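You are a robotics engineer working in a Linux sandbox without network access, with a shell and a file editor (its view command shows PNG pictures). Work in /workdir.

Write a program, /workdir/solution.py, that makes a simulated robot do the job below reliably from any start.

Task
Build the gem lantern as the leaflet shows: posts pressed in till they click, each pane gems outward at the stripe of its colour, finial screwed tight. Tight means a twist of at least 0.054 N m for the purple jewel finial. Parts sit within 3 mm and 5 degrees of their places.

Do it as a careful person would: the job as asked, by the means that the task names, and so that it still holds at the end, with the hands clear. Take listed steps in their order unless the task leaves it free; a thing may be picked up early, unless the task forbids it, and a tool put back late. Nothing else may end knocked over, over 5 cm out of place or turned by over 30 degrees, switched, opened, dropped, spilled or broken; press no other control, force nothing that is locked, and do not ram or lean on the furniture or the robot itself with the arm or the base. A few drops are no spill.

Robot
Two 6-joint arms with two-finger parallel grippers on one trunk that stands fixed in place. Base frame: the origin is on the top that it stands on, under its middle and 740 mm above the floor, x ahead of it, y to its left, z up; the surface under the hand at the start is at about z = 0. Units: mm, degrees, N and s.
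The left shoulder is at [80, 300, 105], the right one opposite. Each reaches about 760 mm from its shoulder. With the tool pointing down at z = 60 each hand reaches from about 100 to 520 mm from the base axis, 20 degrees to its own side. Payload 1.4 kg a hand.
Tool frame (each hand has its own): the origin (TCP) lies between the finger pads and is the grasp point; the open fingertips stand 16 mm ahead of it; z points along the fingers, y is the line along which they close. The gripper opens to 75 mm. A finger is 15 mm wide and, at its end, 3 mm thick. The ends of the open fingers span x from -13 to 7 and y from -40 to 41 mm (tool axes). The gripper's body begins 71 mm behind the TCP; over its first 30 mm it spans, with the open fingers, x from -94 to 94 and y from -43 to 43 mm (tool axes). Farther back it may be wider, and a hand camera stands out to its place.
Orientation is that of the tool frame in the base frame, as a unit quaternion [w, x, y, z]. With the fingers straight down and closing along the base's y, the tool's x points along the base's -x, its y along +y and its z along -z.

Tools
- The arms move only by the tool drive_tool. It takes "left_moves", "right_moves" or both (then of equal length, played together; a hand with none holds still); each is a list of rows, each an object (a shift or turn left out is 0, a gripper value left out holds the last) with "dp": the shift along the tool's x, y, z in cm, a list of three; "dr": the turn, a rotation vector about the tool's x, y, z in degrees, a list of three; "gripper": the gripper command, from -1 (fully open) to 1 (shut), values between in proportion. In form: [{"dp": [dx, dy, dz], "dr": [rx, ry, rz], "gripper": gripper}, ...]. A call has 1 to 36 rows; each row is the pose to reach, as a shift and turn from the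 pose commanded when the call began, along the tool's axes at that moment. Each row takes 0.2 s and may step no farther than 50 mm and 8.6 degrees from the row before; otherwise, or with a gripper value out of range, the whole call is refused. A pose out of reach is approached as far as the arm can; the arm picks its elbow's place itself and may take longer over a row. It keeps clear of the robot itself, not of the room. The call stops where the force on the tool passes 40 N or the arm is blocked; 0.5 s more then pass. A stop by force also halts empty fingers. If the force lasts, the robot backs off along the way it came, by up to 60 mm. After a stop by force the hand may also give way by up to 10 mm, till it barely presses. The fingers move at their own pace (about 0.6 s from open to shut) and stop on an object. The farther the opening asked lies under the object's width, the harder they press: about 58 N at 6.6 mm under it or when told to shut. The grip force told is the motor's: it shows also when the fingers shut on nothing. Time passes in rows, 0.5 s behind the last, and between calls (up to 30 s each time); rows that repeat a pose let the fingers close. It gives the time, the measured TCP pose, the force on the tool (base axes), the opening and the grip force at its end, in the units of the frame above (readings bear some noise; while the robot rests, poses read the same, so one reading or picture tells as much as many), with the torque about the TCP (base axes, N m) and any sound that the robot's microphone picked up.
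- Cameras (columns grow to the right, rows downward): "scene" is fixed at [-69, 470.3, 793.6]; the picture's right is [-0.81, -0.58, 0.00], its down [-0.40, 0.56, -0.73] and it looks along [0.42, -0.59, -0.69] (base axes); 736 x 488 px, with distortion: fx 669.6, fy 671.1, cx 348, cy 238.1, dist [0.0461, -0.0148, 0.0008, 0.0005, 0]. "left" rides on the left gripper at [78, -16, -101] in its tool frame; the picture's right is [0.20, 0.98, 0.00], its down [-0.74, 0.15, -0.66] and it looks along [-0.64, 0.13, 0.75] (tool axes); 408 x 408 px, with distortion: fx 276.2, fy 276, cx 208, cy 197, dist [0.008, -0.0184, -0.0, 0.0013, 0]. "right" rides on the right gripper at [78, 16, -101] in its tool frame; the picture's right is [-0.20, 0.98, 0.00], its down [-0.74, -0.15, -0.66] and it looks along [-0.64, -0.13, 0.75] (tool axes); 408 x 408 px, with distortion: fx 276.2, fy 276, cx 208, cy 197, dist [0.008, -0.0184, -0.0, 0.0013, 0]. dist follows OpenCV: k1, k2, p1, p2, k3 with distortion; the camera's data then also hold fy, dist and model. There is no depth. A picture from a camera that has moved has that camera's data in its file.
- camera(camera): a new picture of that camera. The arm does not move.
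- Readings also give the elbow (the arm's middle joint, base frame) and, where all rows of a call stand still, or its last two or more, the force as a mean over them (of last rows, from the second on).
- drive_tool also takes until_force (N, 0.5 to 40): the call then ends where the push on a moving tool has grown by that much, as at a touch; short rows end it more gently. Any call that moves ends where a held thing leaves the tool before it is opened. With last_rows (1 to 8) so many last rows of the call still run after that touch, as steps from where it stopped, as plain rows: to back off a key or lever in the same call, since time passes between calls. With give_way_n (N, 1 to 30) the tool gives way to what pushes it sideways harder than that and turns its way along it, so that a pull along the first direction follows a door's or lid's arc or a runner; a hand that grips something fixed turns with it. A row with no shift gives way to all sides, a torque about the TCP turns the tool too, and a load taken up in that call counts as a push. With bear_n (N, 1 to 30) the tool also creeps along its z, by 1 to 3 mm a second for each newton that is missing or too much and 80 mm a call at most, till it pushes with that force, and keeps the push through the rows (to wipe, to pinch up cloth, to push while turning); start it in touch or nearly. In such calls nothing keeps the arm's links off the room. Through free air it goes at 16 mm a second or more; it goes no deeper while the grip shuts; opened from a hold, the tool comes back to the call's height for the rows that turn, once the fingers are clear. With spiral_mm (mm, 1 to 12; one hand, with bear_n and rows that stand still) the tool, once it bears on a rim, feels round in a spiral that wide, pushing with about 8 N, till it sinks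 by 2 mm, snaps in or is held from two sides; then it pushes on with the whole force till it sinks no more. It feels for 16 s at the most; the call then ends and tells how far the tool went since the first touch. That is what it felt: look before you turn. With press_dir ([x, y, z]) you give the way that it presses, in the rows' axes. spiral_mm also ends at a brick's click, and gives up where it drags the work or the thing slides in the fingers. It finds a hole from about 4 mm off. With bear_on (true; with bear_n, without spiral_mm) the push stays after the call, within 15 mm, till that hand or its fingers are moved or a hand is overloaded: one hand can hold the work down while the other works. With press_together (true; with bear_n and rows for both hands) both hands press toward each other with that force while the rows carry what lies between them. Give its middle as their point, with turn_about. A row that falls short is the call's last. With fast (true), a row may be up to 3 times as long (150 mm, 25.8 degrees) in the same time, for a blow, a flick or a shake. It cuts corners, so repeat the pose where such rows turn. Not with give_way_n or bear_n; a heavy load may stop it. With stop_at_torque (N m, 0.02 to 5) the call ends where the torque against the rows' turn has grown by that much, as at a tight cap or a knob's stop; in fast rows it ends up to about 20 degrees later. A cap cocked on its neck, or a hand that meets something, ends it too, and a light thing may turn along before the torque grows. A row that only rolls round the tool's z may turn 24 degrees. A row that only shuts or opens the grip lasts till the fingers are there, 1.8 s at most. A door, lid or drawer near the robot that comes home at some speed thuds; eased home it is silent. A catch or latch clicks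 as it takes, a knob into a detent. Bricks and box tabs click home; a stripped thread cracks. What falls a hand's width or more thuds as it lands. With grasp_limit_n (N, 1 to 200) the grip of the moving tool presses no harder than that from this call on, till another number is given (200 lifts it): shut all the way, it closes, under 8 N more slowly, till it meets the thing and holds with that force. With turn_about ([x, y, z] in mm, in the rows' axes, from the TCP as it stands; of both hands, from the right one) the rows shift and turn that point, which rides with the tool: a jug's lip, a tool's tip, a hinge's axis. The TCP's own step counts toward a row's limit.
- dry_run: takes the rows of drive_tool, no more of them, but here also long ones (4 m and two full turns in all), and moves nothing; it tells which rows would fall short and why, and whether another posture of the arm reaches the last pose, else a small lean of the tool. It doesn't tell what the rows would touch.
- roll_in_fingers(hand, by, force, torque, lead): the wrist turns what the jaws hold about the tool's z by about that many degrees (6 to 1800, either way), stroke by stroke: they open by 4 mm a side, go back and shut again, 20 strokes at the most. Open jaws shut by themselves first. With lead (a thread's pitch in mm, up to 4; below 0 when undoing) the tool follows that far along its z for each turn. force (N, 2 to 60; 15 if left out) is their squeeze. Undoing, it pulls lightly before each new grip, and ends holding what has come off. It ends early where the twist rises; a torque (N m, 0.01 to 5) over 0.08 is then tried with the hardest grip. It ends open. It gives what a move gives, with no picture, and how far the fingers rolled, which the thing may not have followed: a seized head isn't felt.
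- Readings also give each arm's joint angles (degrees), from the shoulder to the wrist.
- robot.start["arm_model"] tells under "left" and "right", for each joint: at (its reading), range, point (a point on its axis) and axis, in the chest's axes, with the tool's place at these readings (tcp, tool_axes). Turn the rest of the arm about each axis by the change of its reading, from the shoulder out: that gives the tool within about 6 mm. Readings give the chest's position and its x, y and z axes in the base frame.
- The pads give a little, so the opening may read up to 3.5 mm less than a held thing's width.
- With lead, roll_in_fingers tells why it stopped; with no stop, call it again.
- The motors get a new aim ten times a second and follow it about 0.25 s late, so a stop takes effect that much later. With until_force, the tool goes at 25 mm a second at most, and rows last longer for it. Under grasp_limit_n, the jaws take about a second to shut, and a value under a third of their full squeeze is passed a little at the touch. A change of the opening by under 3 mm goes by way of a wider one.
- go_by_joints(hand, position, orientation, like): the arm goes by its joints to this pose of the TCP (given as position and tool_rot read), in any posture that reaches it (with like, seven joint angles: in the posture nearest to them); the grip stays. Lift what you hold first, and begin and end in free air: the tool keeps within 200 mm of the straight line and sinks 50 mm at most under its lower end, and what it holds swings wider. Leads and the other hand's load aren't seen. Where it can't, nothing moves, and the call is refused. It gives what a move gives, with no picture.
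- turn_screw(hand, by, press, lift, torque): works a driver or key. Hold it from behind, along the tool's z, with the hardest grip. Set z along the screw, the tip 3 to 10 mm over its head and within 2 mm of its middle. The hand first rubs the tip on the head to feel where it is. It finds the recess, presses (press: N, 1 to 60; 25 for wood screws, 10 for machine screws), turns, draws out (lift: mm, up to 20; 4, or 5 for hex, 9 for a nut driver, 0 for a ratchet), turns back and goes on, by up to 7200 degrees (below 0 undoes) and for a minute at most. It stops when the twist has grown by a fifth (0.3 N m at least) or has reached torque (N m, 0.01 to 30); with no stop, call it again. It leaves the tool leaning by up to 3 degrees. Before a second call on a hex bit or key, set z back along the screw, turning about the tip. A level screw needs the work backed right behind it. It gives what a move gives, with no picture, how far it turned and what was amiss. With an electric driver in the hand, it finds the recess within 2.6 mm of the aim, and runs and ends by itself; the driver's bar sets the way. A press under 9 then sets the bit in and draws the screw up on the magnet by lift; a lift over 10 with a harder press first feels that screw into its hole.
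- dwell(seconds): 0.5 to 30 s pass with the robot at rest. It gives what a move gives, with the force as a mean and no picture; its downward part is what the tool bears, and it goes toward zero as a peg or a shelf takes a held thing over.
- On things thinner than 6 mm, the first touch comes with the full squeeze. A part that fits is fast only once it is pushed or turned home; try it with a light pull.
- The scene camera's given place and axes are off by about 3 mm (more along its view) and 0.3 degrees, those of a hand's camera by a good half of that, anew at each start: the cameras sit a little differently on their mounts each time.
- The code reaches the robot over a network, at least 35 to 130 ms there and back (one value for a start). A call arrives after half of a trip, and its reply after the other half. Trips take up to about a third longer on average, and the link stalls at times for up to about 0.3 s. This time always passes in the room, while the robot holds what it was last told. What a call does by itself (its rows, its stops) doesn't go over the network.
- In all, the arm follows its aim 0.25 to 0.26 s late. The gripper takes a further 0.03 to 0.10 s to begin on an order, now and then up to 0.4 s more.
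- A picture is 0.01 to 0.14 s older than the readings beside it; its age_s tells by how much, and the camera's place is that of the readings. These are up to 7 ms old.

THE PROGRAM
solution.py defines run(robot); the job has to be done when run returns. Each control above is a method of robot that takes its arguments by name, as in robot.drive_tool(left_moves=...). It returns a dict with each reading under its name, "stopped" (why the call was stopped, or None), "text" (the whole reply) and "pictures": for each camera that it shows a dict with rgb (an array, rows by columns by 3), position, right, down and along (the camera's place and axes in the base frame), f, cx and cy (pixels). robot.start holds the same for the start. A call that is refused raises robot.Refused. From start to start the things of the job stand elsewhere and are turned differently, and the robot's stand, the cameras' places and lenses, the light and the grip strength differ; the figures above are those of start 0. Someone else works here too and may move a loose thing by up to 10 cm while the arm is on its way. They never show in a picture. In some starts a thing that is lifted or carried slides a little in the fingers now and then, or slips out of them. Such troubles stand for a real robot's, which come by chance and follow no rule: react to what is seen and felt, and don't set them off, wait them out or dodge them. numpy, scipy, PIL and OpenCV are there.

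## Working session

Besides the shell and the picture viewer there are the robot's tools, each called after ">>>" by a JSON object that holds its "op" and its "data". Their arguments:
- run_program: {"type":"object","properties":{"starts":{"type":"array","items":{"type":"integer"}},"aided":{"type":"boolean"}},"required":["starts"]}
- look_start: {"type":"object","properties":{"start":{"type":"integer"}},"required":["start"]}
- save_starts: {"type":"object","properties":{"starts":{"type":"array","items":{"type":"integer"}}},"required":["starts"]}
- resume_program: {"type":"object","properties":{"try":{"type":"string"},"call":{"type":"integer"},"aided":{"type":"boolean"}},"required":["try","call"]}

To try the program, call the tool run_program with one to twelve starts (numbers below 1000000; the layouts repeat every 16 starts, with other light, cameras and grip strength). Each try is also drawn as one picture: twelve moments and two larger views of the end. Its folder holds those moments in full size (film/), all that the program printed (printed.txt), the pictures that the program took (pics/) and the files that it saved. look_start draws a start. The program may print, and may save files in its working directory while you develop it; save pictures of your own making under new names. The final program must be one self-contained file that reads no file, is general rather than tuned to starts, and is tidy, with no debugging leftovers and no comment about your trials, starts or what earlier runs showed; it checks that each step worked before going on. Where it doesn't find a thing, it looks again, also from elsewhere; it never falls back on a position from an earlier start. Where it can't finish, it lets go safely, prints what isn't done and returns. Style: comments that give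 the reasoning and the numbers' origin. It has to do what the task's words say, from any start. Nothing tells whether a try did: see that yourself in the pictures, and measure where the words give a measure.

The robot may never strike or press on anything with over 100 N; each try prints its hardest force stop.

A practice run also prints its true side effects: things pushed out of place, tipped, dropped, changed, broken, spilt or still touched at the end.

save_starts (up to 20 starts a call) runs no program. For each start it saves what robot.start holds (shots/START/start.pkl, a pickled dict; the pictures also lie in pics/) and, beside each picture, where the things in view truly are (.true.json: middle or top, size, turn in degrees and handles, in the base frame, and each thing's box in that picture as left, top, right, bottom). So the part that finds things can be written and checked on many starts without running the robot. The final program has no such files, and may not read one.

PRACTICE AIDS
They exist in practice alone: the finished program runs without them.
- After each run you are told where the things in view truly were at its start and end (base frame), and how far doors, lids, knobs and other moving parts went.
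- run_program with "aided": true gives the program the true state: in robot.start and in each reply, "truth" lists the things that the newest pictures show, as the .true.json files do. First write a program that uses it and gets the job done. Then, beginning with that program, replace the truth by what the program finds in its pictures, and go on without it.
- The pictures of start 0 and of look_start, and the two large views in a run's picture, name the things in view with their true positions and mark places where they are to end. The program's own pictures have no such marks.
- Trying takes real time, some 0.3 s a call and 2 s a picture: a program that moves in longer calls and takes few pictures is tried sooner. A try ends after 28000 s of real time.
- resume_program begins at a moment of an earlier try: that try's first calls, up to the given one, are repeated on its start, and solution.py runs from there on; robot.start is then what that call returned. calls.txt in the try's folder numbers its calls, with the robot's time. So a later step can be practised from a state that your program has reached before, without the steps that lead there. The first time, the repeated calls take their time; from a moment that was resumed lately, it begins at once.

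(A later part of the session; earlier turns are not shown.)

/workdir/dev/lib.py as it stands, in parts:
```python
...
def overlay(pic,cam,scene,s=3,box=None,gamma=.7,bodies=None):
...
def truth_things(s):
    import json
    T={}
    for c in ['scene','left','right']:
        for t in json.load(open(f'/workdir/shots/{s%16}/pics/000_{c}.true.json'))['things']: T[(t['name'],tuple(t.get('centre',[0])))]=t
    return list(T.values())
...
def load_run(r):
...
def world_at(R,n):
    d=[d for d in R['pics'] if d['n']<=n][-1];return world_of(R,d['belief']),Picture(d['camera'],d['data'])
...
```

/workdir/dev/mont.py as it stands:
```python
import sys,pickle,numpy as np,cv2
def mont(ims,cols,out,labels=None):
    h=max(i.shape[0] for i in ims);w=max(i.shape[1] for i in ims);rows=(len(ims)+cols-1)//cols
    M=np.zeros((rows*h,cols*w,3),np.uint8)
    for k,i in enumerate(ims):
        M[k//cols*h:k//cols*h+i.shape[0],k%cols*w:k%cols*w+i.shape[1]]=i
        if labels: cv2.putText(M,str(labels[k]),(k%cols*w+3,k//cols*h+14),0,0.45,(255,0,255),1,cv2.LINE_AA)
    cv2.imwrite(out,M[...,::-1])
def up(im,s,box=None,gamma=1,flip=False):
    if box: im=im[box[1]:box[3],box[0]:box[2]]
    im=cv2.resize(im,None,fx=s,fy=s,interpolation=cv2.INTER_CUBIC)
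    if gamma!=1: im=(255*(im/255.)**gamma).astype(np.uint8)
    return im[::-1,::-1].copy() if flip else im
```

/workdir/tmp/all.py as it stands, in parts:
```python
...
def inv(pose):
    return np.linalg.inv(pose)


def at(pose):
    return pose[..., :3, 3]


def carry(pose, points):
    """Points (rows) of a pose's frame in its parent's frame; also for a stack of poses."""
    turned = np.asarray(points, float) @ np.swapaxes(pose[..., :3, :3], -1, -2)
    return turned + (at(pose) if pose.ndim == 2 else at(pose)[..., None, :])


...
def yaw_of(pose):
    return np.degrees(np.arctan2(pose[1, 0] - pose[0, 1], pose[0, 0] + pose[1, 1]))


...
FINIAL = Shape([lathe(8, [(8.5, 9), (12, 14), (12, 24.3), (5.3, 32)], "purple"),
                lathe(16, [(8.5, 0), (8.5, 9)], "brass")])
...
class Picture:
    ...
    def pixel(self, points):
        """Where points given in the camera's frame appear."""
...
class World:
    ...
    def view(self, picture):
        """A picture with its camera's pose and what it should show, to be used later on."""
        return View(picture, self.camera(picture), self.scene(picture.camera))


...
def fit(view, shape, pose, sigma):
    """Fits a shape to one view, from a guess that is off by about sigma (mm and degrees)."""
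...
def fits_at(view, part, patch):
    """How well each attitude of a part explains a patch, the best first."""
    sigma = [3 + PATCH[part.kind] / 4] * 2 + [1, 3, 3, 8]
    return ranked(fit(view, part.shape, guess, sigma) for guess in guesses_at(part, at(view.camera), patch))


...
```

```bash
cd /workdir && cat src/90_screw.py src/95_run.py; cat dev/use.sh; cat dev/harness.py; cat dev/lib.py
```

```text
# ---------------------------------------------------------------- screwing the finial down

class Screw:
    """Turns the finial clockwise, stroke by stroke, about the stud.

    No upright hand reaches that high, so the leaning hand goes round the stud as a whole.
    """

    STEP = 7.5  # degrees a row
    # With a squeeze of 20 N the pads slip at about 0.25 N m, well before the lantern would turn.
    # The twist readings scatter by 0.025 N m, so twice the 0.054 N m that is asked has to show.
    SQUEEZE, TIGHT = 20, 0.11

    def __init__(self, world, arms):
        self.world, self.finial = world, world.finial
        _, hand, self.pitch, self.yaws = max(self.strokes(), key=lambda stroke: stroke[0],
                                             default=(0, None, 0, []))
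        if len(self.yaws) < 5:
            raise Stuck("neither hand can turn the finial")
        self.arm = arms[hand]
        arms[OTHER[hand]].park()

    def seat(self):
        return self.world.pose(self.world.roof) @ shift(0, 0, KNOB_TOP)

    def gap(self):
        """How far the finial still stands above the roof's knob."""
        return at(self.world.pose(self.finial))[2] - at(self.seat())[2]

    def tools(self, yaws, pitch, gap):
        return hold(at(self.seat()) + UP * (JEWEL + gap), np.asarray(yaws), pitch)

    def strokes(self):
        """For each hand and pitch, runs of yaws that are in reach and clear, each with its merit."""
        world = self.world
        for hand, pitch in itertools.product(HANDS, range(0, 61, 5)):
            toward = at(self.seat()) - at(world.links(hand)[0])
            swings = np.arange(105, -106, -self.STEP)
            yaws = np.degrees(np.arctan2(toward[1], toward[0])) + swings
            low, high = (world.joints_for(hand, self.tools(yaws, pitch, gap)) for gap in (0, THREAD + 4))
            clear = np.minimum(joint_room(low), joint_room(high)) > 3
            if clear.any():
                obstacles = Obstacles(world, hand, [self.finial], other_parked=True)
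                clear[clear] = obstacles.hand_gap(low[clear], GRIPS["finial"].opening) > 3
            for first, count in itertools.product(range(len(yaws)), range(5, 18, 2)):
                run = slice(first, first + count)
                if clear[run].sum() == count:
                    yield count - pitch / 5 - abs(swings[run].mean()) / 30, hand, pitch, yaws[run]

    def aims(self, yaws, push=0.0):
        tools = self.tools(yaws, self.pitch, np.clip(self.gap(), 0, THREAD))
        return [self.arm.aim_for(tool, -push * UP, at(self.seat())) for tool in tools]

    def sight(self):
        share = self.world.track(self.world.look(self.arm.hand), self.finial)
        off = norm((at(self.world.pose(self.finial)) - at(self.seat()))[:2])
        if (share is not None and share < 0.4) or off > 4:
            raise Lost(self.finial)

    def take(self):
        self.arm.grip(0, self.SQUEEZE, touching=True, rows=1)

    def go_back(self):
        """Opens the fingers and returns to the stroke's start; notes how far the finial was turned."""
        world, arm = self.world, self.arm
        turned = max(wrap(self.yaws[0] - yaw_of(arm.pose() @ about(1, self.pitch - 180.0))), 0)
        aims = self.aims(np.linspace(self.yaws[0] - turned, self.yaws[0], int(turned / self.STEP) + 2))
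        arm.drive([arm.aim] + arm.rows_to(aims[0], 6) + aims[1:] + aims[-1:] * 2, 36, touching=True)
        arm.relax()
        gap = max(self.gap() - THREAD_PITCH * turned / 360, 0)
        yaw = yaw_of(inv(self.seat()) @ world.pose(self.finial)) - turned
        world.put(self.finial, lifted(self.seat() @ yawed(yaw), gap), [0.3, 0.3, 0.5, 0.5, 0.5, 10], world.roof)

    def stroke(self):
        """One stroke; tells whether it met resistance. A light push keeps the roof from lifting."""
        self.take()
        aims = self.aims(self.yaws, 2.5)
        stopped = self.arm.drive(self.arm.rows_to(aims[0], 6) + aims[1:] + aims[-1:], touching=True,
                                 stop_at_torque=0.13)
        resisted = bool(stopped) or self.twist() > 0.15
        if self.arm.width() < GRIPS["finial"].width - 6:
            raise Lost(self.finial)
        self.go_back()
        return resisted

    def twist(self):
        return self.world.reply[self.arm.hand + "_ft_torque"][2]

    def twists(self, span):
        """Turns on in small steps and yields the twist at each, as a mean of several readings."""
        for aim in self.aims(self.yaws[0] - np.arange(5, span + 1, 5), 2.5 if self.arm.width() < 30 else 0):
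            readings = []
            for _ in range(4):
                self.arm.drive(self.arm.rows_to(aim, 6), touching=True)
                readings.append(self.twist())
            yield np.mean(readings)

    def holding_twist(self):
        """The twist that the finial bears, beyond what the same turn reads with open fingers."""
        idle = np.mean(list(self.twists(15)))
        self.go_back()
        self.take()
        twists = [0.0]
        for twist in self.twists(min(self.yaws[0] - self.yaws[-1], 45)):
            twists.append(twist - idle)
            if min(twists[-2:]) > self.TIGHT:
                break
        self.go_back()
        return min(twists[-2:])

    def run(self):
        """Returns the twist that the finial was seen to bear."""
        world, arm = self.world, self.arm
        arm.travel(arm.reachable(self.tools(self.yaws[0], self.pitch, 36)), GRIPS["finial"].opening)
        try:
            self.sight()
            arm.line(self.tools(self.yaws[0], self.pitch, self.gap()), 10)
            span = self.yaws[0] - self.yaws[-1]
            stalls = 0
            for count in range(int(2 * 360 * THREAD / THREAD_PITCH / span)):
                if count % 3 == 0:
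                    self.sight()
                stalls = stalls + 1 if self.stroke() else 0
                # While a gap still shows, a single stop is only the friction in the wrist.
                if stalls >= (1 if self.gap() < 1.5 else 3) or (self.gap() < 0.3 and count % 3 == 2):
                    twist = self.holding_twist()
                    if twist > self.TIGHT:
                        return twist
            raise Stuck("the finial doesn't get tight")
        except Lost:
            self.finial.hint = spot_of(world, self.finial)
            world.forget(self.finial)
            raise
        finally:
            arm.grip(GRIPS["finial"].opening, touching=True)
            arm.relax()
            arm.line(arm.reachable(shift(UP * 36) @ arm.pose()), 10)


# ---------------------------------------------------------------- the job

class Builder:
    """Takes the leaflet's steps in their order."""

    def __init__(self, robot):
        self.world = World(robot)
        self.arms = {hand: Arm(self.world, hand) for hand in HANDS}
        self.scout = Scout(self.world, self.arms)

    def build(self):
        world = self.world
        if not world.plinth.built:
            self.scout.get_bearings()
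        self.install(world.candle, Spot(world.plinth, shift(0, 0, -RECESS_DEPTH), RECESS_DEPTH))
        # The sockets farthest from the rack come first, so that no post is carried over another.
        for post, quarter in zip(world.posts, (3, 2, 0, 1)):
            self.install(post, Spot(world.plinth, QUARTERS[quarter] @ shift(SOCKET, SOCKET, 0), TENON))
        # Within a step the order is free; it decides which slots and holders a pane can rest in.
        for step in (("yellow", "blue"), ("red", "green")):
            for colour in min(itertools.permutations(step), key=self.effort):
                self.install(world.panes[colour], slot(world, colour))
        self.install(world.roof, Spot(world.plinth, shift(0, 0, POST_HEIGHT - TRAY_DEPTH), TRAY_DEPTH))
        self.install(world.finial, Spot(world.roof, shift(0, 0, KNOB_TOP), STUD, 60))

    def effort(self, colours):
        """The cost of putting two panes in, one after the other."""
        world = self.world
        first, second = (world.panes[colour] for colour in colours)
        goal, kept = slot(world, colours[0]), (first.base, first.anchor)
        plans = [plan(world, first, goal)]
        first.base, first.anchor = goal.base, goal.pose
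        plans.append(plan(world, second, slot(world, colours[1])))
        first.base, first.anchor = kept
        return sum(sum(move.cost + REGRASP for move in moves) or 99 for moves in plans)

    def install(self, part, goal):
        """Gets a part into its place, starting anew from wherever it is after each mishap."""
        failures = 0
        for _ in range(14):
            if part.built:
                return
            try:
                self.scout.check_loose_parts(part)
                part.built = self.advance(part, goal)
            except Lost as lost:
                print(f"{lost}; looking for it".capitalize())
            except Stuck as stuck:
                print(str(stuck).capitalize())
                failures += 1
                if failures == 4:
                    raise
        raise Stuck(f"the {part.name} doesn't stay in its place")

    def advance(self, part, goal):
        """Makes a part's next move; tells whether that finished it."""
        world = self.world
        if not (part.fast and part.base):
            moves = plan(world, part, goal)
            if not moves:
                raise Stuck(f"neither hand can take the {part.name} to its place")
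            part.fast = False
            try:
                self.arms[OTHER[moves[0].hand]].park()
                Transfer(world, self.arms[moves[0].hand], part, moves[0]).run()
            except Stuck:
                part.failed.append(moves[0])
                raise
            if len(moves) > 1:
                return False
            goal = moves[0].spot
        if part.kind == "finial":
            print(f"The finial bears a twist of {Screw(world, self.arms).run():.2f} N m")
        return part.kind == "post" or self.check_seat(part, goal)

    def check_seat(self, part, goal):
        """Whether a part sits in its place. One view may mislead, so a no gets two more."""
        world = self.world
        pose, part.hint = world.pose(goal.base) @ goal.pose, spot_of(world, part)
        return is_seated(world, part, pose) or (self.scout.confirm(part, pose, goal.base)
                                                and is_seated(world, part, pose))

    def stand_clear(self):
        for arm in self.arms.values():
            try:
                arm.park()
            except Stuck as stuck:
                print(str(stuck).capitalize())


def run(robot):
    builder = Builder(robot)
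    try:
        builder.build()
    except Stuck as stuck:
        print(f"Gave up: {stuck}")
    builder.stand_clear()
    world = builder.world
    missing = [part.name for part in world.parts if not part.built and part is not world.leaflet]
    print("Not done: " + ", ".join(missing) if missing else "Done: the lantern is built")
#!/bin/bash
# use.sh [RUN N] | final : freezes src and writes solution.py
cd /workdir; rm -rf frozen; cp -r src frozen
if [ "$1" = final ]; then cat src/*.py > solution.py
else
echo "import sys; sys.path.insert(0,'/workdir/dev')
from harness import *" > solution.py
if [ -n "$1" ]; then echo "def run(robot): resumed(robot,'$1',$2)" >> solution.py; else echo "def run(robot): session(robot,S.run)" >> solution.py; fi
fi
cat src/*.py > tmp/whole.py; python -m pyflakes tmp/whole.py 2>/dev/null || python tmp/whole.py
"""development wrapper: logs calls, pictures and beliefs"""
import glob,pickle,sys,os,time,types,traceback,json
import numpy as np
def load():
    src=''.join(open(f).read() for f in sorted(glob.glob('/workdir/frozen/*.py')))
    fn=os.path.abspath('all.py') if '/runs/' in os.getcwd() else '/workdir/tmp/all.py'
    open(fn,'w').write(src)
    m=types.ModuleType('sol');sys.modules['sol']=m;exec(compile(src,fn,'exec'),m.__dict__);return m
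S=load()
np.set_printoptions(precision=1,suppress=True,linewidth=200)
def fmt(P): return '%s r%s'%(S.at(P).round(1),np.r_[np.degrees(P[:2,2]),S.yaw_of(P)].round(1))
class Rec:
    def __init__(s,robot,start=None,n0=0):
        s.r=robot;s.start=start or robot.start;s.Refused=robot.Refused;s.n=n0;s.world=None;s.truth={};s.open=None;s.file=open('rec2.pkl','wb');s.t=0
        s.note(robot.start);s.t0=time.time();pickle.dump(s.start,open('start.pkl','wb'))
    def note(s,r):
        for t in r.get('truth') or []:
            if isinstance(t,dict) and 'name' in t and 'centre' in t:
                o=s.truth.get(t['name']);s.truth[t['name']]=t
                if o and 'post' not in t['name'] and (np.abs(np.subtract(o['centre'],t['centre'])).max()>1.5 or abs(o.get('tilt',0)-t.get('tilt',0))>2):
                    O=[b for n,b in s.truth.items() if 'project board' in n][0]['centre']
                    print('   TRUE',t['name'],np.array(t['centre'])-[O[0]-35,O[1],0],t.get('yaw'),t.get('tilt'))
    def flush(s):
        if s.open is not None:
            w=s.world;d=s.open;s.open=None
            d['cam']=w.camera(S.Picture(d['camera'],d['data']));d['parts']={p.name:w.pose(p) for p in w.known()};d['belief']=belief(w);d['stand']=w.stand.copy()
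            d['data']={k:v for k,v in d['data'].items() if k!='rgb'};pickle.dump(('pic',d),s.file);s.file.flush()
    def __getattr__(s,name):
        def call(**kw):
            s.flush()
            r=getattr(s.r,name)(**kw);s.n+=1
            who='>'.join(f.name for f in traceback.extract_stack() if f.filename.endswith('all.py') and f.name not in('run','drive','snap','build','attempt','install','advance','seat'))
            pickle.dump(('log',(s.n,name,kw,{k:v for k,v in r.items() if k!='pictures'})),s.file)
            if name=='camera':
                c=kw['camera'];s.open=dict(n=s.n,camera=c,data=r['pictures'][c],truth=r.get('truth'),who=who);print(s.n,'PIC',c,who)
            else:
                h=kw.get('hand') or ('left' if 'left_moves' in kw else 'right');s.t=r['time_s']
                extra=[l for l in r['text'].split('\n') if not l.startswith(('left_','right_','chest','time_s','head','left joints','right joints'))]
                f=r.get(h+'_mean force',r[h+'_contact_force'])
                print(s.n,h[0].upper(),who,len(kw.get(h+'_moves',[])),' '.join('%s=%s'%(k,v) for k,v in kw.items() if 'moves' not in k and 'dir' not in k),'t%.0f'%r['time_s'],np.array(r[h+'_position']),'F',np.array(f),'tz %.2f'%r[h+'_ft_torque'][2],'w',r[h+'_width'],'g%.0f'%r[h+'_gripper_force'],'STOP '+r['stopped'] if r['stopped'] else '',' '.join(extra)[:300])
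            s.note(r)
            return r
        return call
def enc(v):
    if isinstance(v,S.Part): return ('part',v.name)
    if isinstance(v,S.Spot): return ('spot',[enc(x) for x in v])
    return v
def dec(w,v):
    if isinstance(v,tuple) and v and v[0]=='part': return [q for q in w.parts if q.name==v[1]][0]
    if isinstance(v,tuple) and v and v[0]=='spot': return S.Spot(*[dec(w,x) for x in v[1]])
    return v
def belief(w):
    return dict(state=w.state.copy(),spread=w.spread.astype(np.float64),stand=w.stand.copy(),mount=dict(w.mount),told=dict(w.told),joints=dict(w.joints),width=dict(w.width),
        parts=[{k:enc(v) for k,v in p.__dict__.items() if k!='shape'} for p in w.parts])
def restore(w,b):
    w.state=b['state'].copy();w.spread=b['spread'].copy();w.stand=b['stand'].copy();w.mount=dict(b['mount']);w.told=dict(b['told']);w.joints=dict(b['joints']);w.width=dict(b['width'])
    for p,d in zip(w.parts,b['parts']): p.__dict__.update({k:dec(w,v) for k,v in d.items()})
def spy(owner,name,after=None,before=None):
    f=getattr(owner,name,None)
    if f is None: return
    def g(*a,**k):
        if before: before(*a,**k)
        r=f(*a,**k)
        if after: after(r,*a,**k)
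        return r
    setattr(owner,name,g)
def instrument(rec):
    W=S.World;init=W.__init__;meas=W.measure
    def i2(self,robot): init(self,robot);rec.world=self
    def m2(self,picture,part=None,*a,**k):
        c0=self.camera(picture)
        sh=meas(self,picture,part,*a,**k)
        if sh is not None:
            print('      ',part.name if part else 'board','%.2f'%sh,(fmt(self.pose(part))+' sd%s'%np.sqrt(np.diag(self.spread)[self.slot[part]]) if part else ''),'dcam',S.at(self.camera(picture))-S.at(c0),'own %s'%self.state[self.slot[part]] if part and part.hand else '')
        return sh
    W.__init__=i2;W.measure=m2
    spy(S,'plan',lambda r,w,p,g:print('PLAN',p.name,[(m.hand,round(float(m.cost),1),round(180-S.tilt_of(m.grasp))) for m in r]))
    spy(S,'is_seated',lambda r,w,p,g:print('SEATED',p.name,r,fmt(S.inv(g)@w.pose(p))))
    spy(S.Transfer,'strain',lambda r,T,h:print('     strain at %.1f: %.1f slack %.1f'%(h,r,T.slack),S.at(S.inv(T.goal())@T.world.pose(T.part))))
    spy(S.Transfer,'on_stud',lambda r,T:print('     ON_STUD',r))
    spy(S.Scout,'examine',lambda r,s,p,P:print('EXAMINED',p.name,r,fmt(P),fmt(s.world.pose(p)) if r else ''))
    spy(S,'fits_at',lambda r,v,p,x:print('     fits',p.name,x,[(round(float(f.merit),1),round(f.share,2),round(S.tilt_of(f.pose))) for f in r[:3]]))
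    spy(S.Builder,'advance',before=lambda B,p,g:checkpoint(rec,str(rec.n),B.arms))
    spy(S.Screw,'__init__',before=lambda s,w,arms:checkpoint(rec,str(rec.n),arms))
    spy(S.Scout,'get_bearings',lambda r,s:checkpoint(rec,str(rec.n),s.arms))
def session(robot,body,start=None,n0=0):
    out=sys.stdout;sys.stdout=open('out.txt','w',1)
    def p2(*a): print('!',*a);print(rec.n,*a,file=out)
    S.print=p2
    rec=Rec(robot,start,n0);instrument(rec);c0=time.process_time()
    try: body(rec)
    except Exception: traceback.print_exc(file=sys.stdout);print(traceback.format_exc()[-400:],file=out)
    rec.flush();rec.file.close()
    print('calls',rec.n,'real %.0f'%(time.time()-rec.t0),'cpu %.0f'%(time.process_time()-c0),file=out)
    sys.stdout=out
def true_pose(rec,part):
    O=[t for n,t in rec.truth.items() if 'project board' in n][0]['centre']
    t=[t for n,t in rec.truth.items() if part.name in n]
    if t: return S.shift(np.array(t[0]['centre'])-[O[0]-35,O[1],0])@S.yawed(t[0]['yaw'])@S.shift(0,0,-t[0]['size'][2]/2)
def checkpoint(rec,name,arms):
    rec.flush();os.makedirs('ck',exist_ok=True);pickle.dump(dict(n=rec.n,belief=belief(rec.world),aims={h:a.aim for h,a in arms.items()},truth=rec.truth),open(f'ck/{name}.pkl','wb'));print('CK',name)
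def resumed(robot,run,n,body=None):
    d=glob.glob('/workdir/runs/'+run)[0];c=pickle.load(open(f'{d}/ck/{n}.pkl','rb'))
    def b(rec):
        rec.truth={**c['truth'],**rec.truth}
        B=S.Builder(rec);restore(B.world,c['belief'])
        for h,a in B.arms.items(): a.aim=c['aims'][h]
        if body: return body(rec,B)
        S.Builder=lambda robot:B;S.run(rec)
    session(robot,b,pickle.load(open(d+'/start.pkl','rb')),c['n'])
def with_drops(names,seed=0):
    """test aid: opens the gripper once on the way for each of these parts"""
    todo=set(names);follow=S.Arm.follow
    def f(arm,path,width=None):
        p=arm.load()
        if p and p.name in todo:
            todo.discard(p.name);rng=np.random.default_rng([seed,len(todo),int(abs(arm.world.state).sum()*1000)])
            t=rng.uniform(0.05,1);k=max(int(len(path)*t),3);follow(arm,path[:k]);print('! TESTDROP',p.name,round(t,2),fmt(arm.world.pose(p)))
            arm.grip(S.GRIPS[p.kind].width+14);arm.grip(0,rows=6)
        return follow(arm,path,width)
    S.Arm.follow=f
import glob,pickle,sys
exec(compile(''.join(open(f).read() for f in sorted(glob.glob('/workdir/src/*.py'))).replace('self.count = len(keep)','self.count = len(keep); self.kept = keep'),'/workdir/tmp/all.py','exec'))
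open('/workdir/tmp/all.py','w').write(''.join(open(f).read() for f in sorted(glob.glob('/workdir/src/*.py'))))
from mont import mont,up
np.set_printoptions(precision=2,suppress=True,linewidth=170)
def overlay(pic,cam,scene,s=3,box=None,gamma=.7,bodies=None):
    im=up(pic.rgb,s,None,gamma).copy()
    for b,(sh,_) in enumerate(scene):
        if PAINTS[sh.solids[0].paint]=='robot' or (bodies is not None and b not in bodies): continue
        e=Edges(pic,cam,scene,b)
        if not e.count: continue
        e.search(5);ok=e._kernel(np.zeros(6),0.9).max(-1)>.2
        for p,o in zip(e.pixel,ok):
            cv2.circle(im,tuple(np.round(((p+.5)*s-.5)*8).astype(int).tolist()),max(6,int(2.5*s)),(0,255,255) if o else (255,0,0),-1,cv2.LINE_AA,3)
    if box is not None:
        box=[int(max(0,b*s)) for b in box];im=im[box[1]:box[3],box[0]:box[2]]
    return im[::-1,::-1].copy() if pic.camera!='scene' else im
def fit_rel(pic,cam,scene,body,sig,movecam):
    "independent fit; moves the camera (movecam) or the body"
    sh,pose=scene[body];c=carry(pose,sh.middle)
    if movecam:
        J=np.eye(6);d=c-at(cam);J[:3,3:]=np.radians(np.cross(np.eye(3),d).T);S=J@np.diag(np.square(sig))@J.T
    else: S=np.diag(np.square(sig))*1.
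    tot=np.zeros(6);sc=list(scene)
    for it in range(4):
        e=Edges(pic,cam,sc,body)
        if e.count<8: return None,0,None
        m=e.best_move(-tot,S,it==0);tot+=m
        M=shift(m[:3])@pivot(e.centre,turn(m[3:]))
        if movecam: cam=inv(M)@cam
        else: sc[body]=(sh,M@sc[body][1])
    return (cam if movecam else sc[body][1]),e.share(m),e
MOUNT0={h:np.array([[SIDE[h]*0.2034,-0.7385,-0.6428,77.6],[0.9791,SIDE[h]*0.1534,SIDE[h]*0.1335,-SIDE[h]*16.2],[0,-0.6565,0.7543,-100.6],[0,0,0,1]]) for h in HANDS}
def truth_things(s):
    import json
    T={}
    for c in ['scene','left','right']:
        for t in json.load(open(f'/workdir/shots/{s%16}/pics/000_{c}.true.json'))['things']: T[(t['name'],tuple(t.get('centre',[0])))]=t
    return list(T.values())
def static_scene(s):
    O=[t for t in truth_things(s) if 'plinth' in t['name']][0]['centre'];B=shift(O[0],O[1],0)
    sc=[(BOARD,B)]+[(POST,B@shift(RACK_X,y,RACK_TOP)) for y in RACK_Y]
    sc+=[(pane_shape(c),B@shift(HOLDER_X,y,BOARD_TOP)@yawed(180)@about(1,2.)) for c,y in zip(('blue','yellow','green','red'),HOLDER_Y)]
    for t in truth_things(s):
        for k,sh,h in (('candle',CANDLE,57),('roof',ROOF,62),('finial',FINIAL,32)):
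            if k in t['name']: sc.append((sh,shift(t['centre'])@yawed(t['yaw'])@shift(0,0,-h/2)))
    return sc
def own_mask(h,cam,w=75):
    T=cam@inv(MOUNT0[h]);return [(FINGER_MASK[s],T@shift(0,s*w/2,0)) for s in(-1,1)]+[(PALM_MASK,T)]
def edge_report(views,body,R=3.5,minn=15,filt=None):
    "views: (pic,cam,scene); prints for each model edge where the pictures put it"
    acc={}
    for p,cam,sc in views:
        b=body(sc) if callable(body) else body
        if b is None: continue
        sh,pose=sc[b];e=Edges(p,cam,sc,b)
        if not e.count: continue
        e.search(8)
        for i,k in enumerate(e.kept): acc.setdefault(sh.line[k],[]).append((e.rate[i,:3]@pose[:3,:3],e.offset[i],e.strength[i]))
    for ln in sorted(acc):
        v=acc[ln]
        if len(v)<minn: continue
        mid=sh.point[sh.line==ln].mean(0);d=sh.along[ln]
        if filt and not filt(sh.solid[ln],mid,d): continue
        A,O,S=map(np.array,zip(*v));a=unit(np.cross(d,np.eye(3)[np.argmin(abs(d))]));b=np.cross(d,a)
        g=np.arange(-R,R+.01,.2);G=np.array([x*a+y*b for x in g for y in g])
        sc=np.array([np.log1p((S*np.exp(-.5*((O-(A@m)[:,None])/.6)**2)).max(1)/.08).mean() for m in G])-0.01*norm(G)**2
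        m=G[sc.argmax()];w=np.linalg.eigvalsh(unit(A).T@unit(A)/len(A))
        print(sh.solid[ln],'mid',mid.round(1),'dir',d.round(1),'->',(mid+m).round(1),'n',len(v),'sc %.1f cond %.2f'%(sc.max(),w[1]**.5))
class FakeRobot:
    def __init__(s,start): s.start=start
class Lazy(dict):
    def __missing__(s,k):
        from PIL import Image
        return np.array(Image.open(s['file']))
def load_run(r):
    d=(glob.glob(f'/workdir/runs/{r}') or sorted(glob.glob(f'/workdir/runs/{r}*')))[0]
    if glob.glob(d+'/rec.pkl'): R=pickle.load(open(d+'/rec.pkl','rb'))
    else:
        R=dict(pics=[],log=[]);f=open(d+'/rec2.pkl','rb')
        while True:
            try: k,v=pickle.load(f)
            except Exception: break
            R['pics' if k=='pic' else 'log'].append(v)
        files=[g for g in sorted(glob.glob(d+'/pics/*.png'),key=lambda g:int(g.split('/')[-1].split('_')[0])) if '/000_' not in g]
        for v,g in zip(R['pics'],files): v['data']=Lazy(v['data'],file=g);assert v['camera'] in g
    R['start']=pickle.load(open(d+'/start.pkl','rb'));R['dir']=d;return R
def dec(w,v):
    if isinstance(v,tuple) and v and v[0]=='part': return [q for q in w.parts if q.name==v[1]][0]
    if isinstance(v,tuple) and v and v[0]=='spot': return Spot(*[dec(w,x) for x in v[1]])
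    return v
def world_of(R,b):
    w=World(FakeRobot(R['start']))
    w.state=b['state'].copy();w.spread=b['spread'].copy();w.stand=b['stand'].copy();w.mount=dict(b['mount']);w.told=dict(b['told']);w.joints=dict(b['joints']);w.width=dict(b['width'])
    for p,q in zip(w.parts,b['parts']): p.__dict__.update({k:dec(w,v) for k,v in q.items()})
    return w
def world_at(R,n):
    d=[d for d in R['pics'] if d['n']<=n][-1];return world_of(R,d['belief']),Picture(d['camera'],d['data'])
def world_ck(R,n): return world_of(R,pickle.load(open(R['dir']+f'/ck/{n}.pkl','rb'))['belief'])
def ideal_world(s):
    w=World(FakeRobot(pickle.load(open(f'/workdir/shots/{s}/start.pkl','rb'))));T=truth_things(s)
    O=[t for t in T if 'plinth' in t['name']][0]['centre'];w.stand=shift(-O[0],-O[1],0)
    w.put(w.plinth,shift(0,0,33),[.1]*6)
    for p,y in zip(w.posts,RACK_Y): w.put(p,shift(RACK_X,y,RACK_TOP),[.1]*6)
    for c,y in zip(("blue", "yellow", "green", "red"), HOLDER_Y): w.put(w.panes[c],shift(HOLDER_X, y, BOARD_TOP) @ yawed(180)@about(1,2.),[.1]*6)
    t=[t for t in T if 'gem lantern leaflet' in t['name']]
    w.put(w.leaflet,w.stand@shift(t[0]['centre'][:2],0)@yawed(t[0]['yaw']+90)@shift(-96,0,0) if t else shift(215,20,0),[.1]*6)
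    return w
def tune(make,par,views,sig,rounds=3,steps=(-1.2,-.6,-.25,.25,.6,1.2),fixed=()):
    "views: (pic,cam,scene) with the body first"
    def score(par):
        sh=make(**par);t=0
        for p,cam,sc in views:
            e=Edges(p,cam,[(sh,sc[0][1])]+sc[1:],0)
            if e.count: e.search(3);t+=(e.score(np.zeros(6),.6)-1.2*e.vote.sum())
        return t
    for r in range(rounds):
        sh=make(**par);shs=[]
        for p,cam,sc in views:
            sc[0]=(sh,sc[0][1]);P,s,e=fit_rel(p,cam,sc,0,sig,False);shs.append(round(s,2))
            if P is not None: sc[0]=(sh,P)
        best=score(par);print(shs,round(best))
        for k in par:
            if k in fixed: continue
            c=[(score({**par,k:par[k]+d}),par[k]+d) for d in steps]+[(best,par[k])]
            best,par[k]=max(c)
        print({k:round(v,2) for k,v in par.items()})
    return par
```

```bash
cd /workdir && ls runs | tail -8; cat dev/lg.sh; W=200 dev/lg.sh '023_start38' 28 46 | head -90
```

```text
021_start7
021_start8
021_start9
022_start2
023_start32
023_start37
023_start38
023_start45
#!/bin/bash
# lg.sh RUN from to [grep -v pattern]
awk -v a=$2 -v b=$3 '/^[0-9]+ /{n=$1} n>=a&&n<=b' /workdir/runs/$1/out.txt | grep -vE "${4:-^CK}" | sed -E 's/ dcam \[[^]]*\]//; s/ sd\[[^]]*\]//; s/ +/ /g; s/\[ /[/g' | cut -c1-${W:-190}
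28 R check_loose_parts>find>examine>close_ups>look_at>travel>follow 18 t60 [243.4 -51.3 140.6] F [-0.5 -1.4 -0.6] tz -0.03 w 75.0 g0 
29 PIC right check_loose_parts>find>examine>close_ups>look_at>look
 plinth 1.00 [0.2 0.2 33. ] r[0. 0. -0.] 
 board 0.98 
 roof 0.92 [-17. -195.8 9. ] r[-0.1 0.2 73.1] 
EXAMINED roof True [-17.1 -196.4 9.4] r[0.7 0.9 72.9] [-17. -195.8 9. ] r[-0.1 0.2 73.1]
30 R check_loose_parts>find>sightings>sweep>park>travel>follow 21 t65 [249.7 -300.8 322.2] F [0.1 0.6 1.1] tz -0.01 w 75.0 g0 
31 PIC scene check_loose_parts>find>sightings>sweep
 fits candle [155.6 -318. 25. ] [(21.9, 0.97, 2), (19.2, 1.0, 2), (10.3, 0.77, 91)]
 fits candle [197.6 -561. 25. ] [(-3.0, 0.39, 92), (-3.2, 0.31, 89), (-5.2, 0.31, 90)]
 fits candle [308.6 -288. 25. ] [(-1.6, 0.31, 90), (-2.1, 0.52, 93), (-2.2, 0.38, 91)]
 fits candle [320.6 -540. 25. ] [(-4.4, 0.0, 90), (-7.3, 0.0, 90), (-9.1, 0.0, 90)]
 fits candle [206.6 -237. 25. ] [(0.5, 0.57, 86), (-0.1, 0.53, 87), (-1.2, 0.42, 90)]
 fits candle [251.6 141. 25. ] [(-2.0, 0.37, 87), (-2.2, 0.42, 88), (-2.3, 0.35, 91)]
32 R check_loose_parts>find>examine>close_ups>look_at>travel>follow 14 t70 [390.5 -169.9 135.6] F [-0.7 -0.4 0.2] tz 0.01 w 75.0 g0 
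33 PIC right check_loose_parts>find>examine>close_ups>look_at>look
 board 0.80 
 fits candle [146.6 -317.4 26.7] [(34.8, 0.91, 1), (27.1, 0.91, 3), (13.2, 0.91, 1)]
34 R check_loose_parts>find>examine>close_ups>look_at>travel>follow 16 t75 [388.3 -214.7 166.2] F [-0.7 -0. -1. ] tz -0.04 w 75.0 g0 
35 PIC right check_loose_parts>find>examine>close_ups>look_at>look
 plinth 1.00 [0.2 0.2 33. ] r[0. 0. -0.] 
 board 0.92 
 candle 0.89 [148.7 -313.1 5.1] r[-0.3 -0.4 2.3] 
EXAMINED candle True [146. -317.1 8.7] r[1.8 -0.9 -2.6] [148.7 -313.1 5.1] r[-0.3 -0.4 2.3]
36 R check_loose_parts>find>sightings>sweep>park>travel>follow 16 t79 [247.7 -301.4 322.1] F [0. -0.3 0.5] tz 0.00 w 75.0 g0 
37 PIC scene check_loose_parts>find>sightings>sweep
 fits finial [-15.4 -393. 25. ] [(26.1, 0.92, 2), (24.9, 0.87, 2), (24.3, 0.86, 2)]
38 R check_loose_parts>find>examine>close_ups>look_at>travel>follow 15 t83 [243.6 -248.1 122.8] F [-0. -0.5 -0.4] tz 0.02 w 75.0 g0 
39 PIC right check_loose_parts>find>examine>close_ups>look_at>look
 board 0.80 
 fits finial [-16.6 -392.7 29.5] [(40.4, 0.86, 3), (37.8, 0.83, 2), (36.0, 0.86, 3)]
40 R check_loose_parts>find>examine>close_ups>look_at>travel>follow 18 t88 [242.6 -247.5 122.4] F [0.3 -0.1 0. ] tz -0.04 w 75.0 g0 
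41 PIC right check_loose_parts>find>examine>close_ups>look_at>look
 board 0.90 
42 R check_loose_parts>find>examine>close_ups>look_at>travel>follow 12 t92 [243.4 -248.9 123. ] F [0.2 0.6 0.2] tz -0.01 w 75.0 g0 
43 PIC right check_loose_parts>find>examine>close_ups>look_at>look
 board 0.93 
 fits finial [-16.6 -392.7 29.5] [(40.3, 0.82, 2), (36.2, 0.85, 2), (35.1, 0.81, 1)]
EXAMINED finial False [-15.9 -392.8 9. ] r[-2. 0.4 23.2] 
44 R check_loose_parts>find>sightings>sweep>park>travel>follow 14 t96 [247.9 -299.6 322.5] F [0.2 0.5 0.6] tz -0.01 w 75.0 g0 
45 L check_loose_parts>find>sightings>sweep>park>travel>follow 15 t100 [214.3 191.4 322.5] F [0.2 0.3 0.9] tz -0.04 w 75.2 g0 
46 PIC scene check_loose_parts>find>sightings>sweep
 fits finial [-15.4 -393. 25. ] [(23.8, 0.87, 1), (23.2, 0.86, 2), (22.6, 0.78, 1)]
```

```bash
cd /workdir && cat dev/show.py; cat dev/dg.py; cat dev/ed.py; nproc; free -g
```

```text
"""show.py RUN n1 n2 ... [s=scale] [c=cols] [p=part (crop)] [r=radius px] [raw]"""
from lib import *
def part_shape(n):
    return pane_shape(n.split()[0]) if 'pane' in n else globals()[n.split()[0].upper()]
def scene_of(d):
    sc=[(BOARD,np.eye(4))]+[(part_shape(n),P) for n,P in d['parts'].items()]
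    if d['camera']!='scene': sc+=own_mask(d['camera'],d['cam'],d['belief']['width'][d['camera']])
    return sc
if __name__=='__main__':
    o=dict(a.split('=') for a in sys.argv[2:] if '=' in a);ims=[];lab=[]
    for r in sys.argv[1].split(','):
        R=load_run(r);ns=[int(a) for a in sys.argv[2:] if a.lstrip('-').isdigit()]
        for a in sys.argv[2:]:
            if ':' in a: ns+=list(range(int(a.split(':')[0]),int(a.split(':')[1])+1))
        ns=[R['pics'][n]['n'] if n<0 else n for n in ns]
        for d in R['pics']:
            if ns and d['n'] not in ns: continue
            p=Picture(d['camera'],d['data']);s=float(o.get('s',1.5));box=None
            if 'p' in o:
                n=[n for n in d['parts'] if o['p'] in n]
                if not n: continue
                pt=part_shape(n[0]).middle if 'z' not in o else np.array([0,0,float(o['z'])])
                c=p.pixel(carry(inv(d['cam'])@d['parts'][n[0]],pt));rr=float(o.get('r',80));c=np.clip(c,rr,p.size-rr);box=[c[0]-rr,c[1]-rr,c[0]+rr,c[1]+rr]
            elif d['camera']=='scene': s*=408/488
            ims.append(overlay(p,d['cam'],[] if 'raw' in sys.argv else scene_of(d),s,box,float(o.get('g',.7))));lab.append(f"{r[-7:]} {d['n']} {d['camera']}")
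    mont(ims,int(o.get('c',3)),'/workdir/tmp/a.png',lab)
import sys,re,glob
for r in sys.argv[1:]:
  for d in sorted(glob.glob('/workdir/runs/'+r)):
    n=t=0;out=[];pe=0
    for l in open(d+'/out.txt'):
        m=re.match(r'(\d+) ',l)
        if m: n=int(m[1])
        m=re.search(r' t(\d+) ',l)
        if m: t=int(m[1])
        l=re.sub(r' +',' ',l.strip()).replace('[ ','[')
        if 'PIC' in l and ('approach' in l): pe+=1
        if 'thread_pane>bring' in l or 'spiral_mm' in l: pe+=1
        if l.startswith('PLAN'): pl=l[l.index('['):].replace("'",'').replace('right','r').replace('left','l').replace(', ',' ')[1:-1]
        if l.startswith('SEATED'): out.append(f'{n} t{t} {l[7:]} {pl} tries {pe}');pe=0
        if l.startswith('!') or 'TRUE black lantern plinth' in l or 'ON_STUD False' in l or 'Traceback' in l or 'leant' in l or 'thud' in l: out.append(f'{n} t{t} {l[-150:]}')
        if 'STOP' in l: out.append(f'{n} t{t} '+l.split()[2]+' '+l[l.index('STOP'):][:110])
    print('==',d.split('/')[-1]);print('\n'.join(out))
def sub(f,*pairs):
    import glob
    p=glob.glob('/workdir/src/'+f+'*')[0];s=open(p).read()
    for a,b in zip(pairs[::2],pairs[1::2]):
        assert s.count(a)==1,(f,s.count(a),a[:80])
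        s=s.replace(a,b)
    open(p,'w').write(s)
def between(f,a,b,new):
    import glob
    p=glob.glob('/workdir/src/'+f+'*')[0];s=open(p).read();i=s.index(a);j=s.index(b,i) if b else len(s)
    open(p,'w').write(s[:i]+new+s[j:])
2
               total        used        free      shared  buff/cache   available
Mem:               3           0           3           0           0           3
Swap:              0           0           0
```

```bash
cd /workdir && awk '/^[0-9]+ /{n=$1} n>=4&&n<=43' runs/023_start38/out.txt | grep -E "PIC|plinth|board" | sed -E 's/ sd\[[^]]*\]//; s/ +/ /g' | cut -c1-120 | awk '/PIC/{printf "\n%s %s", $1,$3; next}{printf " |%s", $0}' | sed -E 's/\[ ?-?[0-9.]+ +-?[0-9.]+ 33\. ?\] r\[[^]]*\]//'; cd dev && python show.py 023_start38 33 35 39 41 s=1.2 c=4
```

```text
4 scene | plinth 0.97  dcam [ 0.5 -0.5 -1.7]  | plinth 0.97 [-0. 0. 33.] r[ 0. 0. -0.] dcam [ 0.5 -0.9 -0.1]  | board 0.91 dcam [-2. 0.2 -3. ] 
5 scene
7 right | plinth 0.96  dcam [-4.2 -1.2 -1. ]  | board 0.93 dcam [-0.1 1.1 0.9] 
9 right | plinth 1.00  dcam [ 0.6 0.4 -1. ]  | board 0.93 dcam [0. 0. 0.4] 
11 right | plinth 1.00  dcam [ 2. -1.6 -1.8]  | board 0.90 dcam [ 0.2 0.4 -0.5] 
13 right | plinth 1.00  dcam [-1. -0.4 0.1]  | board 0.88 dcam [ 1.3 0.5 -1.2] 
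16 left | plinth 1.00  dcam [-4.8 -3. -2.1]  | board 0.88 dcam [-0.1 -1.3 0.7] 
18 left | plinth 1.00  dcam [ 0.8 0.4 -0.7]  | board 0.93 dcam [0.6 0.9 0.1] 
20 left | plinth 0.99  dcam [1.1 0.9 1.4]  | board 0.89 dcam [ 0.7 -1.2 1. ] 
22 left | board 0.91 dcam [ 1.5 0. -0.4] 
23 scene | plinth 0.99  dcam [ 0.4 -0.1 0.3]  | board 0.93 dcam [-0.2 -0.4 -0.3] 
25 scene
27 right | plinth 0.99  dcam [ 1. -0.8 -0.6]  | board 0.95 dcam [ 0.7 -0.4 -1.3] 
29 right | plinth 1.00  dcam [ 0.2 -0.5 0.2]  | board 0.98 dcam [ 0.3 0.2 -0.2] 
31 scene
33 right | board 0.80 dcam [-0.4 0.6 0.4] 
35 right | plinth 1.00  dcam [ 0.1 -0. -0.2]  | board 0.92 dcam [ 1.1 -0.1 -0.6] 
37 scene
39 right | board 0.80 dcam [-0.2 0.2 0.1] 
41 right | board 0.90 dcam [-0. 0. 0.1] 
43 right | board 0.93 dcam [-0.4 0.1 0.1] 
```

View /workdir/tmp/a.png

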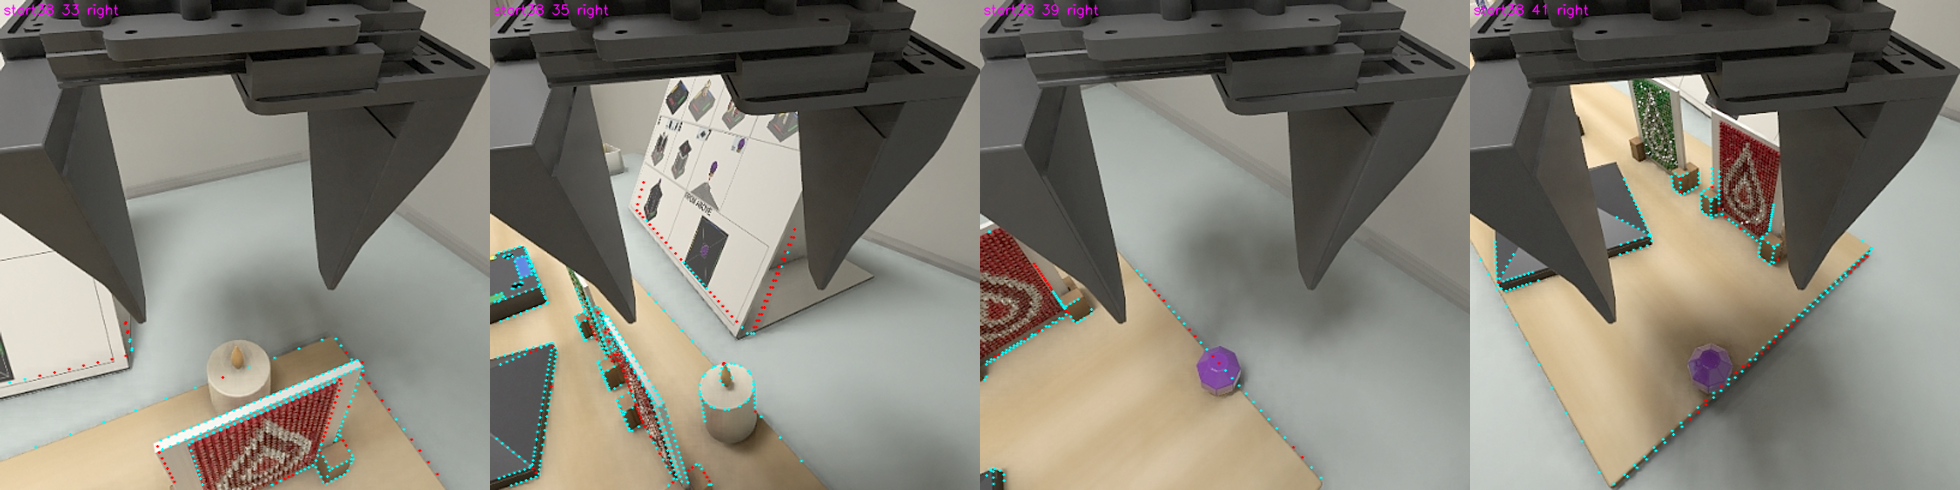

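```bash
cd /workdir/dev && cat > t30.py <<'E'
from lib import *
R=load_run('023_start38')
def fm(P): return '%s r%s'%(at(P).round(1),np.r_[np.degrees(P[:2,2]),yaw_of(P)].round(1))
w,p=world_at(R,39);v=w.view(p)
f=fits_at(v,w.finial,np.array([-16.6,-392.7,29.5]))
for x in f[:5]: print(round(x.merit,1),round(x.share,2),fm(x.pose))
w,p=world_at(R,41);v2=w.view(p)
for x in f[:5]:
    y=fit(v2,FINIAL,x.pose,[2,2,1,3,3,5]);print('  re',round(y.merit,1),round(y.share,2),fm(y.pose))
g=fits_at(v2,w.finial,np.array([-16.6,-392.7,29.5]))
for x in g[:5]: print(round(x.merit,1),round(x.share,2),fm(x.pose))
print([ (t['name'],np.array(t['centre'])-[260,145,0],t['yaw']) for t in truth_things(6) if 'finial' in t['name'] or 'candle' in t['name']])
ims=[]
for vv,P in ((v,f[0].pose),(v2,f[0].pose),(v2,g[0].pose)):
    c=vv.picture.pixel(carry(inv(vv.camera)@P,FINIAL.middle))
    ims.append(overlay(vv.picture,vv.camera,[(FINIAL,P)]+vv.scene,5,[c[0]-40,c[1]-40,c[0]+40,c[1]+40]))
mont(ims,3,'/workdir/tmp/a.png',['a','b','c'])
E
python t30.py
```

```text
41.0 0.84 [ -15.  -391.8    8.4] r[-2.3 -0.6 22.8]
38.1 0.88 [ -15.  -392.     8.5] r[-2.3 -0.2 20.7]
36.8 0.85 [ -13.2 -392.9    2.9] r[-2.3 -1.4 21.5]
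30.8 0.7 [  -9.2 -383.7    5.3] r[ -8.5 -34.4  17.2]
27.1 0.74 [ -13.7 -393.8    2. ] r[  0.1   0.4 -14.6]
  re 14.6 0.61 [ -12.7 -388.    10.2] r[-7.3 -7.7 23.2]
  re 20.3 0.7 [ -14.7 -389.8    9.8] r[-3.5 -4.6 22.6]
  re 11.2 0.61 [ -12.6 -386.4    4.9] r[-4.4 -8.  22.9]
  re -2.8 0.4 [  -9.1 -383.5    4.8] r[-14.9 -29.9  19.5]
  re 11.0 0.58 [ -13.7 -388.3    4. ] r[ -1.8  -3.7 -21.3]
18.6 0.6 [ -16.5 -392.1   10.3] r[-0.1 -0.7 22.9]
14.3 0.61 [ -12.6 -386.4    1.7] r[-2.3 -6.1 23. ]
13.1 0.51 [   1.6 -385.4   18.6] r[ -52.1  -20.4 -155.2]
12.5 0.49 [   3.2 -379.5   22.6] r[ -50.4  -27.1 -149.5]
10.8 0.53 [   4.6 -382.2   11.2] r[ -52.6  -21.3 -154.8]
[('battery candle', array([ 146., -317.,   38.]), 97.0), ('purple jewel finial', array([ -17., -392.,   25.]), -46.0)]
```

View /workdir/tmp/a.png

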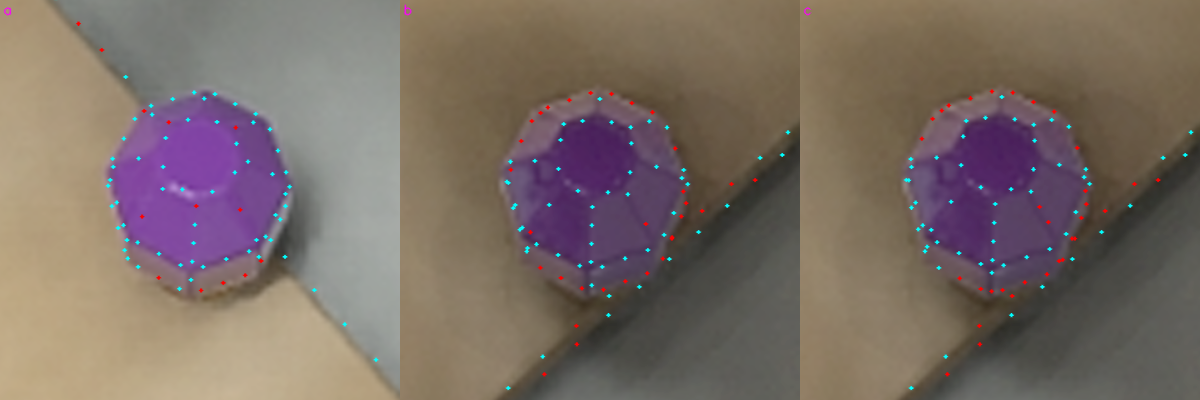

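```bash
cd /workdir && grep -H "^! " runs/01[5-9]*/out.txt runs/02[0-2]*/out.txt | grep -v "twist of\|Done:" | sed 's/runs\///; s/\/out.txt//' | cut -c1-120 | uniq -c | head -50; cat dev/mv.py
```

```text
      3 018_start0:! The green pane doesn't go in
      1 018_start0:! Gave up: the green pane doesn't go in
      1 018_start0:! Not done: green pane, roof, finial
      1 018_start11:! Lost the roof; looking for it
      3 018_start3:! The right hand was stopped on its way
      1 018_start3:! Gave up: the right hand was stopped on its way
      1 018_start3:! Not done: candle, post 1, post 2, post 3, post 4, blue pane, yellow pane, red pane, green pane, roof, finia
      3 019_start3:! Neither hand can take the finial to its place
      1 019_start3:! Gave up: neither hand can take the finial to its place
      1 019_start3:! Not done: finial
      1 019_start4:! The left hand was stopped on its way
      1 019_start4:! The left hand can't reach [  94. -189.  133.]
      1 019_start4:! Gave up: the left hand can't reach [  94. -189.  133.]
      1 019_start4:! Not done: green pane, roof, finial
      3 019_start6:! The left hand finds no clear way
      1 019_start6:! Gave up: the left hand finds no clear way
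      1 019_start6:! Not done: finial
      1 021_start2:! Lost the blue pane; looking for it
      4 021_start2:! Neither hand can take the blue pane to its place
      1 021_start2:! Gave up: neither hand can take the blue pane to its place
      1 021_start2:! Not done: blue pane, red pane, green pane, roof, finial
      1 022_start2:! TEST blue [0. 0.] left 0.9937652053070993
      1 022_start2:! thread (0, 0) True
      1 022_start2:! TEST blue [-0.8 -2.1] left 1.0351937113201553
      1 022_start2:! thread (0, 0) True
      1 022_start2:! TEST blue [0.6 0.7] left 1.1735307500281014
      1 022_start2:! thread (0, 0) True
      1 022_start2:! TEST blue [-0.8 -0.5] left 1.1889577619388034
      2 022_start2:! thread (0, 0) False
      1 022_start2:! thread (1, 2) False
      1 022_start2:! thread (-1, -2) True
      1 022_start2:! TEST green [-0.  -2.7] right 0.5142429490898239
      1 022_start2:! thread (0, 0) True
      1 022_start2:! TEST green [ 0.5 -3.1] right 0.4631630102422676
      1 022_start2:! thread (0, 0) True
      1 022_start2:! TEST red [-0.2  0.1] right 1.2791879662752845
      1 022_start2:! thread (0, 0) True
      1 022_start2:! TEST red [-0.1  0.7] right 1.3382121522486632
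      1 022_start2:! thread (0, 0) False
      1 022_start2:! thread (0, 0) True
"""lists true moves of things while no hand holds anything"""
import sys,re,glob
for d in sorted(glob.glob('/workdir/runs/'+sys.argv[1])):
    last='';out=[]
    try: f=open(d+'/out.txt')
    except: continue
    for l in f:
        if re.match(r'\d+ ',l): last=l
        if 'TRUE' in l and not re.search(r'bring|hover|approach|lower|settle|stroke|release|enter|twists|grip',last): out.append(' '.join(last.split()[:4])[:70]+' '+re.sub(' +',' ',l.strip()))
    print('==',d.split('/')[-1]);print('\n'.join(out[:8]))
```

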